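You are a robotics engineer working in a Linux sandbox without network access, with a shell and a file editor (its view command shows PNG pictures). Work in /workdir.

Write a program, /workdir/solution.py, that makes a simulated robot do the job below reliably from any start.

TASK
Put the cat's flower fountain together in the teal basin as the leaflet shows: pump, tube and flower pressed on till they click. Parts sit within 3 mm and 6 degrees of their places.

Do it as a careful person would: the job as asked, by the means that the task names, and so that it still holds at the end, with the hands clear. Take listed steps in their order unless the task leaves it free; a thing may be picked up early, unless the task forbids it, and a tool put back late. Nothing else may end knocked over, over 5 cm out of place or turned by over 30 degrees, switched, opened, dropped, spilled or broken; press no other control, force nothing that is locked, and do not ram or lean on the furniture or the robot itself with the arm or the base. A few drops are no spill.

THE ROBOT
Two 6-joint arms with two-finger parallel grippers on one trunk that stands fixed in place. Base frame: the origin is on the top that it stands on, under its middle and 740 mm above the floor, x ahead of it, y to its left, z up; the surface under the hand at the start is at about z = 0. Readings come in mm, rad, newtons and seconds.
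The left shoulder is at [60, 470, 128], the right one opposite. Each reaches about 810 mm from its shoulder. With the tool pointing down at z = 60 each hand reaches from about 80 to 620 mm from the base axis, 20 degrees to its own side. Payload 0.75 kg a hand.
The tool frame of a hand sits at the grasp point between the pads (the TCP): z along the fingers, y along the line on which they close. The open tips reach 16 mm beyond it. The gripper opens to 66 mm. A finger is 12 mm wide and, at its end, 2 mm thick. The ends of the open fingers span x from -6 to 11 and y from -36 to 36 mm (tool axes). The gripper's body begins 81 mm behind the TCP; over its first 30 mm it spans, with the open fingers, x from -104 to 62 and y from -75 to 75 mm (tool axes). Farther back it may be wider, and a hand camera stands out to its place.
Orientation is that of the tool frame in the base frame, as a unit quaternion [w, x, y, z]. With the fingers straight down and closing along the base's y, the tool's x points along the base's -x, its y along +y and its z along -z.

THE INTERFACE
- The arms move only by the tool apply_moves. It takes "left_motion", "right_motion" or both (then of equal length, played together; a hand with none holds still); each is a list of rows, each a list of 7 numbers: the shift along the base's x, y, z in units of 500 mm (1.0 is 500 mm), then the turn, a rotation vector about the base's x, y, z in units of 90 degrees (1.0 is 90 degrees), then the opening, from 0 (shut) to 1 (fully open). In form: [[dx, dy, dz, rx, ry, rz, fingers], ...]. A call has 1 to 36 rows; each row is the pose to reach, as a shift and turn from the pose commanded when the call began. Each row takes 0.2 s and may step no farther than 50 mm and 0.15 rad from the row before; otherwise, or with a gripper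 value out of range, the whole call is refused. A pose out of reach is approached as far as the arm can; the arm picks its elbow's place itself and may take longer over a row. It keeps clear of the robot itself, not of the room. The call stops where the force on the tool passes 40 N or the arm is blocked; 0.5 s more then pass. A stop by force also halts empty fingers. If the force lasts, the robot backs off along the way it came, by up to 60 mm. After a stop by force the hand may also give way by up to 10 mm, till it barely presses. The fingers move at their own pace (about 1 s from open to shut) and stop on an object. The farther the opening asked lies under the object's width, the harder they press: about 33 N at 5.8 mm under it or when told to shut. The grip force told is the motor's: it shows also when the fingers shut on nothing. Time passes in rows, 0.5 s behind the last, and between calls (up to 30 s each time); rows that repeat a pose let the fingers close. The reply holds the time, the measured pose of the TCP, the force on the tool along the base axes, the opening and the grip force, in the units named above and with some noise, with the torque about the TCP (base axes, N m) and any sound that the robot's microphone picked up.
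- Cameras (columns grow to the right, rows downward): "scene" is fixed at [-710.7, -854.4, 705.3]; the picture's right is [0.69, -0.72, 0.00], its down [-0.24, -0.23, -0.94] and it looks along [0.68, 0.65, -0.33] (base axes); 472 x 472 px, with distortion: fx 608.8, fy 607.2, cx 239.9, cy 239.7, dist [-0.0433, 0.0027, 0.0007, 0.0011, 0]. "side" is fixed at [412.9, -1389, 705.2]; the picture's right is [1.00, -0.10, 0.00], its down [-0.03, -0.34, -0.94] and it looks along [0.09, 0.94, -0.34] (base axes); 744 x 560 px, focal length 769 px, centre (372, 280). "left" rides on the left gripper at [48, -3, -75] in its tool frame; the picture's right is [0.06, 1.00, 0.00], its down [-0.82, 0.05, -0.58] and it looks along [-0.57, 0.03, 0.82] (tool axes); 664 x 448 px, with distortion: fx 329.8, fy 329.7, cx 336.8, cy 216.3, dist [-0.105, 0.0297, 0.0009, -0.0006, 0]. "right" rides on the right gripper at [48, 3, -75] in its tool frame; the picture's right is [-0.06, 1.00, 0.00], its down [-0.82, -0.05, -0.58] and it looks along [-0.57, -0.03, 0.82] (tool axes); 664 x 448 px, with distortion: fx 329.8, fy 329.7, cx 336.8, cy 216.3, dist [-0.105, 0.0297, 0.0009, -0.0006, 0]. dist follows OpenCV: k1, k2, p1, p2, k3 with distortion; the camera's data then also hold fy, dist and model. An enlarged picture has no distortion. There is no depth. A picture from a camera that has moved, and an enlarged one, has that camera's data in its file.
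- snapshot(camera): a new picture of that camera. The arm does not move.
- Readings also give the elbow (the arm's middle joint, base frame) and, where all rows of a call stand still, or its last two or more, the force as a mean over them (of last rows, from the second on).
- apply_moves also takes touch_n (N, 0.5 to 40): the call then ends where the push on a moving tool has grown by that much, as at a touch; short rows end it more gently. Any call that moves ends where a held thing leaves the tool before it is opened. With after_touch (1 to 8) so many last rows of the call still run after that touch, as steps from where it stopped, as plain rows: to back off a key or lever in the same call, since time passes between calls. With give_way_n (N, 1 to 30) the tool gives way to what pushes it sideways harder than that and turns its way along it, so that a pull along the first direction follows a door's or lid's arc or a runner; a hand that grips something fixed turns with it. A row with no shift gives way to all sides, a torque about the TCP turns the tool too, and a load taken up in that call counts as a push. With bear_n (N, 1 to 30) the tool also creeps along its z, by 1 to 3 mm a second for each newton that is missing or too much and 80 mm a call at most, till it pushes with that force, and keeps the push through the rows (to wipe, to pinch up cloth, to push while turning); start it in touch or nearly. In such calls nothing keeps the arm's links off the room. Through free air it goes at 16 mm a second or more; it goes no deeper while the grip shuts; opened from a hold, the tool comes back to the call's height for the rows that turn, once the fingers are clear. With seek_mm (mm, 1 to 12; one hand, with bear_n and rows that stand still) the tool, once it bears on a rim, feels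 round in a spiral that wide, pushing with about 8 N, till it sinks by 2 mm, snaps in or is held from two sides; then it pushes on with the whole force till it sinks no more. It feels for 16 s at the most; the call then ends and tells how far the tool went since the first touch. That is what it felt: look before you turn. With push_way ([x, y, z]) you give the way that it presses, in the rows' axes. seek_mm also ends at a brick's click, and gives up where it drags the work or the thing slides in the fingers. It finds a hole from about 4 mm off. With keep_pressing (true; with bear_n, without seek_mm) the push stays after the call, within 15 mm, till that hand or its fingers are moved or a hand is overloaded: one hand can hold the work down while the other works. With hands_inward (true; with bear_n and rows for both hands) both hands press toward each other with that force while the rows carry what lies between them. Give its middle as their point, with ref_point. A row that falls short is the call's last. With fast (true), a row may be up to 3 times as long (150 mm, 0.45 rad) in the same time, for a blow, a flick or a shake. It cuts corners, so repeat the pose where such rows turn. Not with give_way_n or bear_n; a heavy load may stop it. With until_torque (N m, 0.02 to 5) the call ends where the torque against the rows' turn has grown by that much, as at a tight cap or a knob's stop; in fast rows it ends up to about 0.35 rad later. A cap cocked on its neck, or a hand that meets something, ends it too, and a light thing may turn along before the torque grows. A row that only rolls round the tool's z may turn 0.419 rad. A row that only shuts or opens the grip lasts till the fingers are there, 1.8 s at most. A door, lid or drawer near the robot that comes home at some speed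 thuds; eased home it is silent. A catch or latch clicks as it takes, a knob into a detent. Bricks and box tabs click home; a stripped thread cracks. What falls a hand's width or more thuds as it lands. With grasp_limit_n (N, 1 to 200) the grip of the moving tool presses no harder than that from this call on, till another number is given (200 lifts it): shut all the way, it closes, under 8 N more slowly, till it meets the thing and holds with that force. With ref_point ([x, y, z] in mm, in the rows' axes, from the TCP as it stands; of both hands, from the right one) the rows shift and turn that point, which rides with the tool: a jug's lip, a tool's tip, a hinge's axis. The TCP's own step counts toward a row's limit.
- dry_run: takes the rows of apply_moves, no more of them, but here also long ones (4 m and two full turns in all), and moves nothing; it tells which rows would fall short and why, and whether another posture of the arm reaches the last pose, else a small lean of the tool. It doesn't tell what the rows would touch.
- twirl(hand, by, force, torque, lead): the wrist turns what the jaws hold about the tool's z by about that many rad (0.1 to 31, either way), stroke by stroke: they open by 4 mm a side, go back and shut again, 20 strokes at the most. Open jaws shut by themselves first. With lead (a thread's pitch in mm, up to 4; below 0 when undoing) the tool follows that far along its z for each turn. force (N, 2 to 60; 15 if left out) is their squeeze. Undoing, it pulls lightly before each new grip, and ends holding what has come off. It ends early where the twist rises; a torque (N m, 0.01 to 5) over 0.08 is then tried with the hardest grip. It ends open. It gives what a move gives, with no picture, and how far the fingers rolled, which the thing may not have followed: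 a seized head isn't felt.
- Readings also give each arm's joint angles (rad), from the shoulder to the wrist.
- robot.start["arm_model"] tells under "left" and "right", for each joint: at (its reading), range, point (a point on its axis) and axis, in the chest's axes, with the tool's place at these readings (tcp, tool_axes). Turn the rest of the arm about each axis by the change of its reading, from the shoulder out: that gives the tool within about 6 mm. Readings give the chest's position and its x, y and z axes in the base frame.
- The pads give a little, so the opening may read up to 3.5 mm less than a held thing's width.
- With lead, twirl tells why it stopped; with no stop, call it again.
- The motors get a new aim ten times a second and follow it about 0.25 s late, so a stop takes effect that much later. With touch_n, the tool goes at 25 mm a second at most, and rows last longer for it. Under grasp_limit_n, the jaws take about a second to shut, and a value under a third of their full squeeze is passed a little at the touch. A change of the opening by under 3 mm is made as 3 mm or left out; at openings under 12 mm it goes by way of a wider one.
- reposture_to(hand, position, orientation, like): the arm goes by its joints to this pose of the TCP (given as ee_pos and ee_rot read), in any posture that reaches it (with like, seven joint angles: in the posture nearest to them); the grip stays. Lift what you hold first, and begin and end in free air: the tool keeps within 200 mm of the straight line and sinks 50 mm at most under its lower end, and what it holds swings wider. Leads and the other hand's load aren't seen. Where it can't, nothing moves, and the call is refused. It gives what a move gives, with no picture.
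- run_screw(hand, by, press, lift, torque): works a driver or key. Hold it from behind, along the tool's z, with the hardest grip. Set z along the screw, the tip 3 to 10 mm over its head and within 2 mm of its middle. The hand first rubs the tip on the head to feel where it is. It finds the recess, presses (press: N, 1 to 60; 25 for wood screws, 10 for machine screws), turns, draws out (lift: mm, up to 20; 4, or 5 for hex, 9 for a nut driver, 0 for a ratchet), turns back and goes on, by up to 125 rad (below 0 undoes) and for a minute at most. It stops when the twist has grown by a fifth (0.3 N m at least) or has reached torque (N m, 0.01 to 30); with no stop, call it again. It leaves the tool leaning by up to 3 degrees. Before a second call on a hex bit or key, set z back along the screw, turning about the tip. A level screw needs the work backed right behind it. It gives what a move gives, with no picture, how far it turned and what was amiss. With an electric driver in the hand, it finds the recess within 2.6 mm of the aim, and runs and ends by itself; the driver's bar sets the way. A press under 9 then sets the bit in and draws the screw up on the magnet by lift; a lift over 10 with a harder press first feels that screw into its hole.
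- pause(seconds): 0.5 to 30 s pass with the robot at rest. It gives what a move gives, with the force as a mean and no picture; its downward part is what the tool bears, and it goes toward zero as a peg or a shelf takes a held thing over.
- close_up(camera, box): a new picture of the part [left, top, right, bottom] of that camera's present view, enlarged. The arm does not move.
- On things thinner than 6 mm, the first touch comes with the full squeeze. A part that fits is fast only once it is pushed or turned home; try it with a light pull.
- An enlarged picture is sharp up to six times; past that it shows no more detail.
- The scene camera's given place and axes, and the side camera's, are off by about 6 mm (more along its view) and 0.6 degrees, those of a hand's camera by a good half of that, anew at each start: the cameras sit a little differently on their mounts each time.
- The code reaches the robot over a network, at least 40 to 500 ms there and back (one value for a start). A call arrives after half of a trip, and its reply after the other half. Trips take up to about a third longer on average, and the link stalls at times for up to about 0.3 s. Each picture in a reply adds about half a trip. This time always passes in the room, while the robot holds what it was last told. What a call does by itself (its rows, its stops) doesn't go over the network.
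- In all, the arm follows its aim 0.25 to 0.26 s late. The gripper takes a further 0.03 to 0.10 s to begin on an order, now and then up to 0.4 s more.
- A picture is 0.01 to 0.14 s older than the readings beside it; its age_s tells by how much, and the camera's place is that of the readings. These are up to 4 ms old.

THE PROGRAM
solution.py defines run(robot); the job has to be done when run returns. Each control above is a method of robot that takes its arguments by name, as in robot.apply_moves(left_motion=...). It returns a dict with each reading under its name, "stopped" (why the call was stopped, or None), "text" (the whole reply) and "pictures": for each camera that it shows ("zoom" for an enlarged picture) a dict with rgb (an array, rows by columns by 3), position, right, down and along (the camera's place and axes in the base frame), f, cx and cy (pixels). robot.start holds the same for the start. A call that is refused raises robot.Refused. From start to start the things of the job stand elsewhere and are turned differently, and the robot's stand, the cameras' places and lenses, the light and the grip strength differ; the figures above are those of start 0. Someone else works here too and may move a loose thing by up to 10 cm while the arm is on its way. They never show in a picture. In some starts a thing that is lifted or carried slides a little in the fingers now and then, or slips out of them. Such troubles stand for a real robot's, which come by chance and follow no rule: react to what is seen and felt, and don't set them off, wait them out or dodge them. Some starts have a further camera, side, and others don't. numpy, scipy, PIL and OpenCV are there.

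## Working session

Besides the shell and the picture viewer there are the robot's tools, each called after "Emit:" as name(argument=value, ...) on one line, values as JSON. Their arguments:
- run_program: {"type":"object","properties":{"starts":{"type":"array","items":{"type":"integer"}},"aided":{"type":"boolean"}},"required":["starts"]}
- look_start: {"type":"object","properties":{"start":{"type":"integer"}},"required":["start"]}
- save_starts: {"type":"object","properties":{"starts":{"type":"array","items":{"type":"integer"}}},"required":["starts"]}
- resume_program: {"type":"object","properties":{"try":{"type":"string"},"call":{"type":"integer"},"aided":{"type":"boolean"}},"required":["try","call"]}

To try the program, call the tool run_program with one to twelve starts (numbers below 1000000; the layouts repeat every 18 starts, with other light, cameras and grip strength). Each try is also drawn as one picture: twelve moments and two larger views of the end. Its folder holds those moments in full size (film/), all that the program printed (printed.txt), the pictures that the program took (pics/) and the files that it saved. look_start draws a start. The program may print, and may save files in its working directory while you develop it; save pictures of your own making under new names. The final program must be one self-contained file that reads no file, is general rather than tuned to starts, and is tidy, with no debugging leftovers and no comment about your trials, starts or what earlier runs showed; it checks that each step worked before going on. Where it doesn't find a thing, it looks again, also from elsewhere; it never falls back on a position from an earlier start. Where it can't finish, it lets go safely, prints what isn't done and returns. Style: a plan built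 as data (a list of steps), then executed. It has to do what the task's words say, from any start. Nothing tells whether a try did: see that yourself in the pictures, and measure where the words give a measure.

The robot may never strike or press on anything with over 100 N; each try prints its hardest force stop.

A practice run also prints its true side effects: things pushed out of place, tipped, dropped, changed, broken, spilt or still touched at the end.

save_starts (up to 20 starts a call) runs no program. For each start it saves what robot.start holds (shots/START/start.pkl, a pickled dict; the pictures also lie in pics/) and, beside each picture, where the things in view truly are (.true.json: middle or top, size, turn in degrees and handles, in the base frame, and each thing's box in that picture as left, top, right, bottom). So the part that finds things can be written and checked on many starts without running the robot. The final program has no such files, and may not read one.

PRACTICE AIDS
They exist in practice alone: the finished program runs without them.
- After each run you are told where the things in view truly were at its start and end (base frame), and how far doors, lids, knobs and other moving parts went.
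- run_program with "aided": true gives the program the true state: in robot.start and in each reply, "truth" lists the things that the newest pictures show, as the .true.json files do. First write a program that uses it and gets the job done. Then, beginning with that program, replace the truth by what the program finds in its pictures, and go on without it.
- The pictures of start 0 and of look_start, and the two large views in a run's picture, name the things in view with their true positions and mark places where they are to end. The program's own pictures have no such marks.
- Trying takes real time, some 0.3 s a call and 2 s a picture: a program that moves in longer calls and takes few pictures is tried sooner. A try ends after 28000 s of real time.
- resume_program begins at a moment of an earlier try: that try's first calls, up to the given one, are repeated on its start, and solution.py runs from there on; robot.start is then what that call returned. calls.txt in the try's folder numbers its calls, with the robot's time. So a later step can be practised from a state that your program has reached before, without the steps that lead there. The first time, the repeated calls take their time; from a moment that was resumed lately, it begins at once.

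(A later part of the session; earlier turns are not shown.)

View /tmp/m.png

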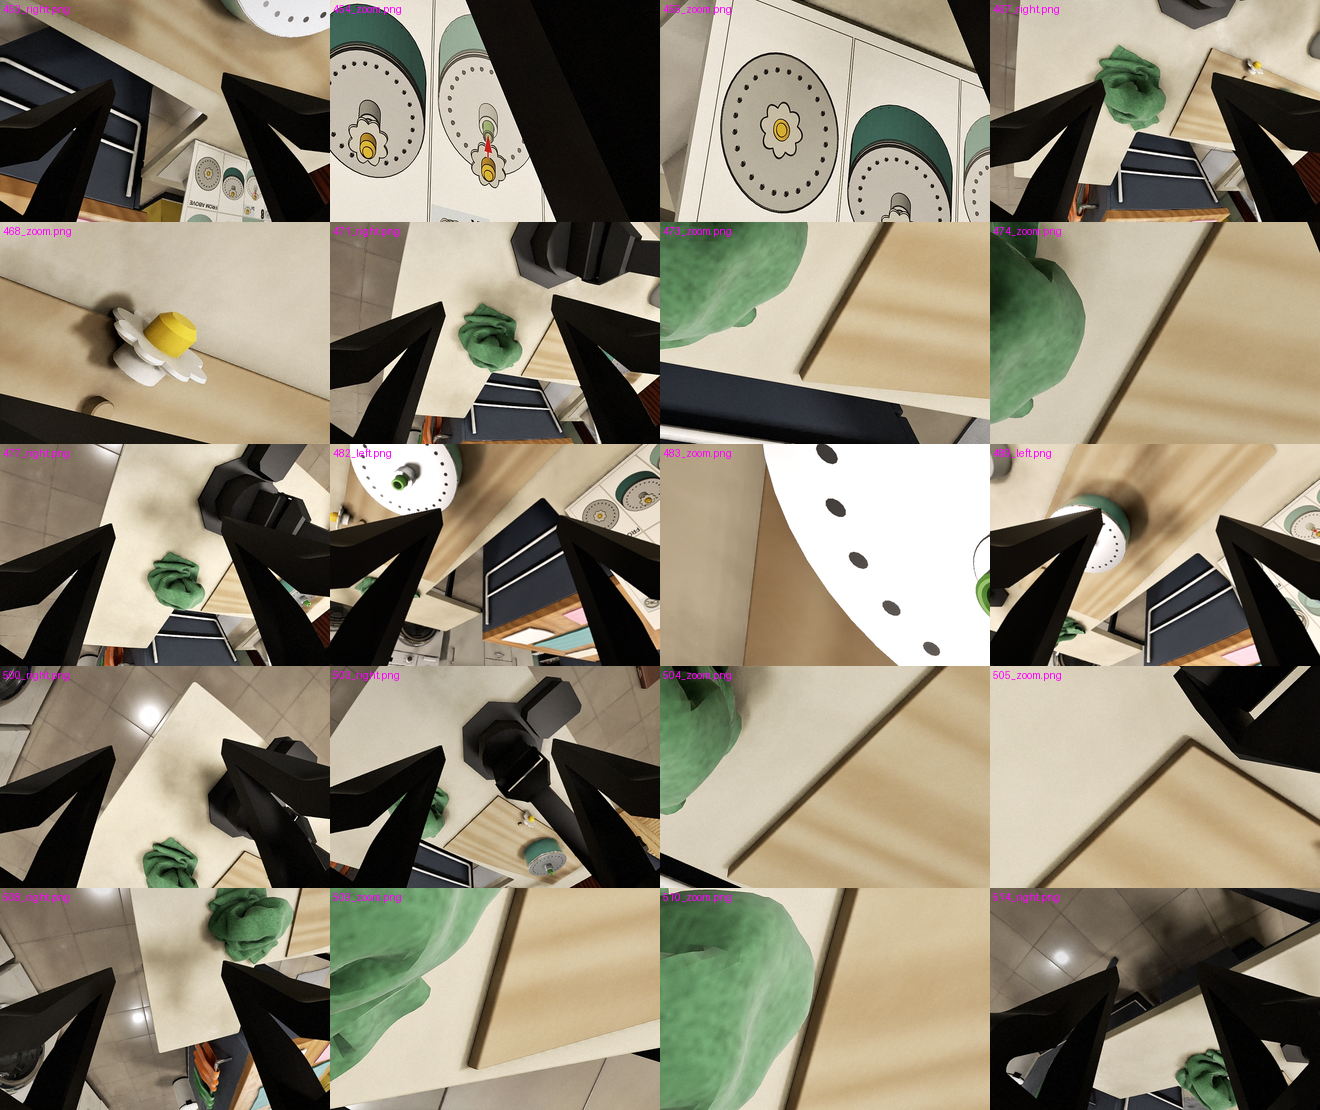

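Emit:
run_program(starts=[154,155], aided=true)

```text
start 154: the program ran to its end; ended at 492 s after 338 calls; force stops 0; side effects: none; picture: runs/041_start154/film.png
truly, at the start (base frame, mm): fountain basin middle [251.0, 9.0, 39.0], turned -84.0 degrees; foam collar middle [244.0, 154.0, 19.0], turned -84.0 degrees; filter dish middle [325.0, 289.0, 18.0], turned -84.0 degrees; charcoal pod middle [190.0, -120.0, 15.0], turned -84.0 degrees; charcoal pod middle [269.0, -132.0, 15.0], turned -84.0 degrees; drinking disc middle [377.0, -252.0, 21.0], turned -84.0 degrees; fountain pump middle [166.0, 123.0, 30.0], turned -84.0 degrees; riser tube middle [170.0, 197.0, 42.0], turned -84.0 degrees; flower spout middle [209.0, -208.0, 24.0], turned -84.0 degrees; flower fountain board middle [293.0, 13.0, 12.0], turned -84.0 degrees; flower fountain leaflet middle [630.0, 361.0, 133.0], turned -85.0 degrees; resin cartridge middle [422.0, -205.0, -142.0], turned -90.0 degrees; filter base middle [366.0, 70.0, -141.0], turned -90.0 degrees; water purifier board middle [310.0, 70.0, -168.0], turned -90.0 degrees; green t-shirt middle [361.0, -502.0, 32.0], its own corners (two of the hem, then the upper outer ends) [[365.0, -581.0, 1.0], [357.0, -509.0, 1.0], [459.0, -453.0, 1.0], [284.0, -557.0, 1.0]], the middle of its top edge [383.0, -418.0, 5.0], 20% lying open
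truly, at the end (base frame, mm): fountain basin middle [251.0, 9.0, 39.0], turned -84.0 degrees; foam collar middle [252.0, 8.0, 34.0], turned -81.0 degrees; filter dish middle [252.0, 8.0, 64.0], turned -84.0 degrees; charcoal pod middle [256.0, -35.0, 64.0], turned -76.0 degrees; charcoal pod middle [248.0, 50.0, 64.0], turned -83.0 degrees; drinking disc middle [252.0, 8.0, 86.0], turned -82.0 degrees; fountain pump middle [251.0, 9.0, 38.0], turned -78.0 degrees; riser tube middle [251.0, 9.0, 80.0], turned -82.0 degrees; flower spout middle [251.0, 9.0, 119.0], turned -80.0 degrees; green t-shirt middle [361.0, -502.0, 32.0], its own corners (two of the hem, then the upper outer ends) [[365.0, -581.0, 1.0], [357.0, -509.0, 1.0], [459.0, -453.0, 1.0], [284.0, -557.0, 1.0]], the middle of its top edge [383.0, -418.0, 5.0], 20% lying open; flower fountain leaflet middle [630.0, 361.0, 133.0], turned -85.0 degrees; resin cartridge middle [422.0, -205.0, -142.0], turned -90.0 degrees; flower fountain board middle [293.0, 13.0, 12.0], turned -84.0 degrees
truly, parts that move: brown carton back bottom flap turns from 90 (shut) to 0 (open) degrees: 0 at the start, 0 to 0 on the way, 0 at the end; brown carton front bottom flap turns from 90 (shut) to 0 (open) degrees: 0 at the start, 0 to 0 on the way, 0 at the end; brown carton left bottom flap turns from 90 (shut) to 0 (open) degrees: 0 at the start, 0 to 0 on the way, 0 at the end
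At the pump: stopped in row 7 (left hand): the held thing left the tool; the commanded pose is now the measured one
At the collar: the collar is not between the fingers
The fountain is put together.

start 155: the program ran to its end; ended at 943 s after 416 calls; force stops 0; side effects: none; picture: runs/041_start155/film.png
truly, at the start (base frame, mm): fountain basin middle [265.0, 22.0, 39.0], turned -86.0 degrees; foam collar middle [263.0, 167.0, 19.0], turned -86.0 degrees; filter dish middle [347.0, 299.0, 18.0], turned -86.0 degrees; charcoal pod middle [199.0, -105.0, 15.0], turned -86.0 degrees; charcoal pod middle [278.0, -120.0, 15.0], turned -86.0 degrees; drinking disc middle [382.0, -244.0, 21.0], turned -86.0 degrees; fountain pump middle [183.0, 139.0, 30.0], turned -86.0 degrees; riser tube middle [190.0, 212.0, 42.0], turned -86.0 degrees; flower spout middle [215.0, -194.0, 24.0], turned -86.0 degrees; flower fountain board middle [307.0, 24.0, 12.0], turned -86.0 degrees; flower fountain leaflet middle [662.0, 357.0, 133.0], turned -89.0 degrees; water purifier board middle [310.0, 70.0, -168.0], turned -90.0 degrees
truly, at the end (base frame, mm): fountain basin middle [264.0, 22.0, 39.0], turned -86.0 degrees; foam collar middle [264.0, 22.0, 34.0], turned -83.0 degrees; filter dish middle [264.0, 22.0, 64.0], turned -89.0 degrees; charcoal pod middle [264.0, -22.0, 64.0], turned -88.0 degrees; charcoal pod middle [263.0, 64.0, 64.0], turned -81.0 degrees; drinking disc middle [264.0, 22.0, 86.0], turned -86.0 degrees; fountain pump middle [264.0, 22.0, 38.0], turned -85.0 degrees; riser tube middle [264.0, 22.0, 80.0], turned -84.0 degrees; flower spout middle [105.0, -193.0, 17.0], turned -87.0 degrees; green t-shirt middle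 [361.0, -502.0, 32.0], its own corners (two of the hem, then the upper outer ends) [[365.0, -581.0, 1.0], [357.0, -509.0, 1.0], [459.0, -453.0, 1.0], [284.0, -557.0, 1.0]], the middle of its top edge [383.0, -418.0, 5.0], 20% lying open; flower fountain leaflet middle [662.0, 357.0, 133.0], turned -89.0 degrees; flower fountain board middle [307.0, 24.0, 12.0], turned -86.0 degrees
At the flower: the flower is not between the fingers
At the flower: the flower was not found
At the flower: the flower was not found
Not done: flower
```

```bash
cd /workdir; cd runs/041_start155; sed -n '/pick flower/,$p' log.txt | cut -c1-175 | head -60
```

```text
254 pick flower yaw 67 of 67 roll 0 lean 16 open 48 room 93
258   [113] see flower score 0.82 seen 538 moved [-3.6  3.5  2.4] turned [ 0.3 -0.3  0.8] 
261   [114] see flower score 0.79 seen 574 moved [-1.0  0.5  0.8] turned [ 0.1 -0.1  0.3] 
261 above [-0.2 -1.4 25.0]
263   [115] see flower score 0.77 seen 558 moved [-0.1  0.5  0.6] turned [-0.2 -1.5  0.3] 
263 down [ 0.0 -1.8 -0.0]
264 gripped 37.0 26.9
264 TROUBLE flower the flower is not between the fingers [([-51.0, -214.0, -14.0], [6.0, 44.0], 5)]
266 over place [ 0.2 -0.4 28.5] tilt [ 0.2 -0.1  0.1] F [ 1.2 -0.5  0.7] w 37.0
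267 STOPPED stopped in row 8 (right hand): the force on the tool changed by as much as was asked; the commanded pose now lies on the row's line, as far along as the tool got
267 set down [ 2.9 -0.2  6.8] tilt [ 0.2 -0.9  0.1] F [ 0.6 -0.2  0.8] w 37.0
268 [([-54.0, -211.0, -7.0], [13.0, 51.0], 5)]
275   [116] stack score 0.77 seen 2332 moved [ 0.6 -0.1  0.4] turned [ 0.1  0.1 -4.5] 
280   [117] stack score 0.61 seen 2510 moved [-6.2 -5.1 -1.0] turned [ 0.3 -1.1  0.5] 
285   [118] stack score 0.78 seen 2232 moved [ 0.3 -2.2 -1.6] turned [ 0.1 -0.1 -0.5] 
288   [119] stack score 0.78 seen 1192 moved [ 1.3  2.0 -3.2] turned [ 0.1 -0.5  0.5] 
291   [120] stack score 0.83 seen 1834 moved [-0.7 -0.8  0.5] turned [-0.2  0.3 -0.1] 
296   [121] stack score 0.56 seen 2484 moved [-1.9 -2.9  0.1] turned [ 1.4  0.3 -2.8] 
299   [122] stack score 0.61 seen 2086 moved [ 4.2 -0.3 -1.6] turned [-1.8 -0.7  0.5] 
302   [123] stack score 0.67 seen 2373 moved [ 2.9 -0.2 -3.4] turned [0.1 0.3 0.0] 
307   [124] stack score 0.76 seen 2188 moved [-0.4  2.1  1.1] turned [ 0.5 -0.4 -0.2] 
310   [125] stack score 0.78 seen 3090 moved [ 2.5 -1.1  3.1] turned [-0.5  0.2  0.1] 
313   [126] stack score 0.97 seen 46 moved [-4.1 -5.4 -0.2] turned [ 0.2 -0.7  0.0] 
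316   [127] stack score 0.85 seen 484 moved [-5.3 -4.0 -2.9] turned [0.1 0.2 0.0] 
319   [128] stack score 0.79 seen 1033 moved [ 5.3 11.8  2.6] turned [0.5 0.1 0.5] 
322   [129] stack score 0.00 seen 0 moved [0.0 0.0 0.0] turned [0.0 0.0 0.0] 
327   [130] stack score 0.66 seen 2962 moved [ 4.0  7.5 -1.8] turned [ 0.5 -0.8 -0.1] 
330   [131] stack score 0.61 seen 2387 moved [-12.3   4.4   6.3] turned [0.3 0.5 0.8] 
333   [132] stack score 0.40 seen 858 moved [16.0 25.2 -5.1] turned [-0.1  4.5  0.1] 
333   [133] stack score 0.38 seen 2122 moved [1.0 1.5 3.6] turned [ 1.3 -0.8 -2.3] 
336   [134] stack score 0.75 seen 876 moved [ 20.2 -18.6  -0.9] turned [-0.7  0.4 -0.6] 
339   [135] stack score 0.00 seen 0 moved [0.0 0.0 0.0] turned [0.0 0.0 0.0] 
342   [136] stack score 0.00 seen 0 moved [0.0 0.0 0.0] turned [0.0 0.0 0.0] 
342   [137] stack score 0.40 seen 2360 moved [ 2.5 -1.6 -0.4] turned [-0.8  0.1  0.4] 
342 TROUBLE flower the flower was not found [([-159.0, -215.0, -22.0], [-14.0, 48.0], 145)]
347   [138] stack score 0.79 seen 2080 moved [-15.3   4.4   4.7] turned [-0.3  0.2 -2.4] 
352   [139] stack score 0.63 seen 2139 moved [-16.5   8.3   7.2] turned [ 0.1 -0.4  1.0] 
357   [140] stack score 0.78 seen 2224 moved [ 0.3 -2.0 -1.5] turned [-0.1  0.0 -0.5] 
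360   [141] stack score 0.80 seen 1192 moved [ 1.4  1.6 -2.6] turned [ 0.1 -0.4  0.4] 
363   [142] stack score 0.83 seen 1899 moved [-0.9 -0.8  0.8] turned [-0.3  0.1 -0.3] 
368   [143] stack score 0.57 seen 2454 moved [-0.8 -2.3  0.6] turned [-0.1  0.2 -2.2] 
371   [144] stack score 0.61 seen 2290 moved [ 4.7 -1.1 -4.2] turned [-0.6 -0.7  1.0] 
374   [145] stack score 0.67 seen 2357 moved [ 2.1  0.4 -3.0] turned [0.3 0.4 0.2] 
379   [146] stack score 0.76 seen 2201 moved [-0.5  2.6  0.7] turned [ 0.6 -0.3  0.0] 
382   [147] stack score 0.79 seen 3089 moved [ 2.1 -1.6  3.3] turned [-0.6  0.3  0.1] 
385   [148] stack score 0.98 seen 43 moved [-4.0 -4.9 -1.3] turned [0.2 0.0 0.0] 
388   [149] stack score 0.84 seen 492 moved [-4.7 -4.9 -2.8] turned [0.1 0.1 0.0] 
391   [150] stack score 0.70 seen 1044 moved [ 7.9 16.6 -0.9] turned [ 1.4 -1.3 -1.8] 
394   [151] stack score 0.00 seen 0 moved [0.0 0.0 0.0] turned [0.0 0.0 0.0] 
399   [152] stack score 0.65 seen 2942 moved [ 4.2  7.4 -2.1] turned [ 0.5 -0.7 -0.2] 
402   [153] stack score 0.61 seen 2454 moved [-12.6   4.3   6.3] turned [ 0.1  1.0 -0.5] 
405   [154] stack score 0.47 seen 370 moved [15.9 -8.0  6.4] turned [-0.1  1.0  0.0] 
408   [155] stack score 0.73 seen 919 moved [ 3.7 -6.9 -7.3] turned [-0.5 -1.1  1.6] 
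411   [156] stack score 0.00 seen 0 moved [0.0 0.0 0.0] turned [0.0 0.0 0.0] 
414   [157] stack score 0.00 seen 0 moved [0.0 0.0 0.0] turned [0.0 0.0 0.0] 
414 TROUBLE flower the flower was not found [([-159.0, -215.0, -22.0], [-14.0, 48.0], 145)]
```

```bash
cd /workdir; wc -l dev/p*.py; ls runs | tail -30
```

```text
Run 032 did NOT reproduce the slip (cached resume differs; flower still held, dropped upright) -> rolled grasp UNTESTED. 033-035 staged: flower stood 3/3, tube refused (no room, top towards basin) 2/2, collar slipped, pump 0/3
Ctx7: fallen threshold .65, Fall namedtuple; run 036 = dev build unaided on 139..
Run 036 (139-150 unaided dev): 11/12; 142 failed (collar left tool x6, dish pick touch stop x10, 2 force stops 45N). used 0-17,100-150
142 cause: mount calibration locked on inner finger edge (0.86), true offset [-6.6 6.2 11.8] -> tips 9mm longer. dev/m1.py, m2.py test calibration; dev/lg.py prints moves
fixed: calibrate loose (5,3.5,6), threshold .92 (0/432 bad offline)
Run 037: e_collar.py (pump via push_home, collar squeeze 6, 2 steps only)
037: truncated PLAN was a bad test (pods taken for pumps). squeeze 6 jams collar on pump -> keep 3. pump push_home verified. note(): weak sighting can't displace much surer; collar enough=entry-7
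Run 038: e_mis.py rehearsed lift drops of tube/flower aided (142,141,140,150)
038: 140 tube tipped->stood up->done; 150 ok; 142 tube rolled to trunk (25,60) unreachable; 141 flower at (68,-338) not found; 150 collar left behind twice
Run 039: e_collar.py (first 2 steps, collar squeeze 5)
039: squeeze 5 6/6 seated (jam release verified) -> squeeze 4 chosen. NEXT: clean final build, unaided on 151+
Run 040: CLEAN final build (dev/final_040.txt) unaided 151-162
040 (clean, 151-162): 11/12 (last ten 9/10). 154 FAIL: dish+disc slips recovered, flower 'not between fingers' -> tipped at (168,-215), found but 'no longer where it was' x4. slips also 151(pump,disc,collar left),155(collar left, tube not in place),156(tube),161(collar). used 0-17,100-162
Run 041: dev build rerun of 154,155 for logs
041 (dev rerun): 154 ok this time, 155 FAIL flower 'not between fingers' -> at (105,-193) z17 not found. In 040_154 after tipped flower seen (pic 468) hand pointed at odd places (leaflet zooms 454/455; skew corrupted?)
   64 dev/p0_head.py
  172 dev/p1_shapes.py
  196 dev/p2_view.py
  221 dev/p3_arm.py
  148 dev/p4_search.py
  683 dev/p5_job.py
 1484 total
037_start115
037_start131
037_start132
037_start142
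037_start146
037_start149
038_start140
038_start141
038_start142
038_start150
039_start114
039_start131
039_start138
039_start146
039_start149
039_start150
040_start151
040_start152
040_start153
040_start154
040_start155
040_start156
040_start157
040_start158
040_start159
040_start160
040_start161
040_start162
041_start154
041_start155
```

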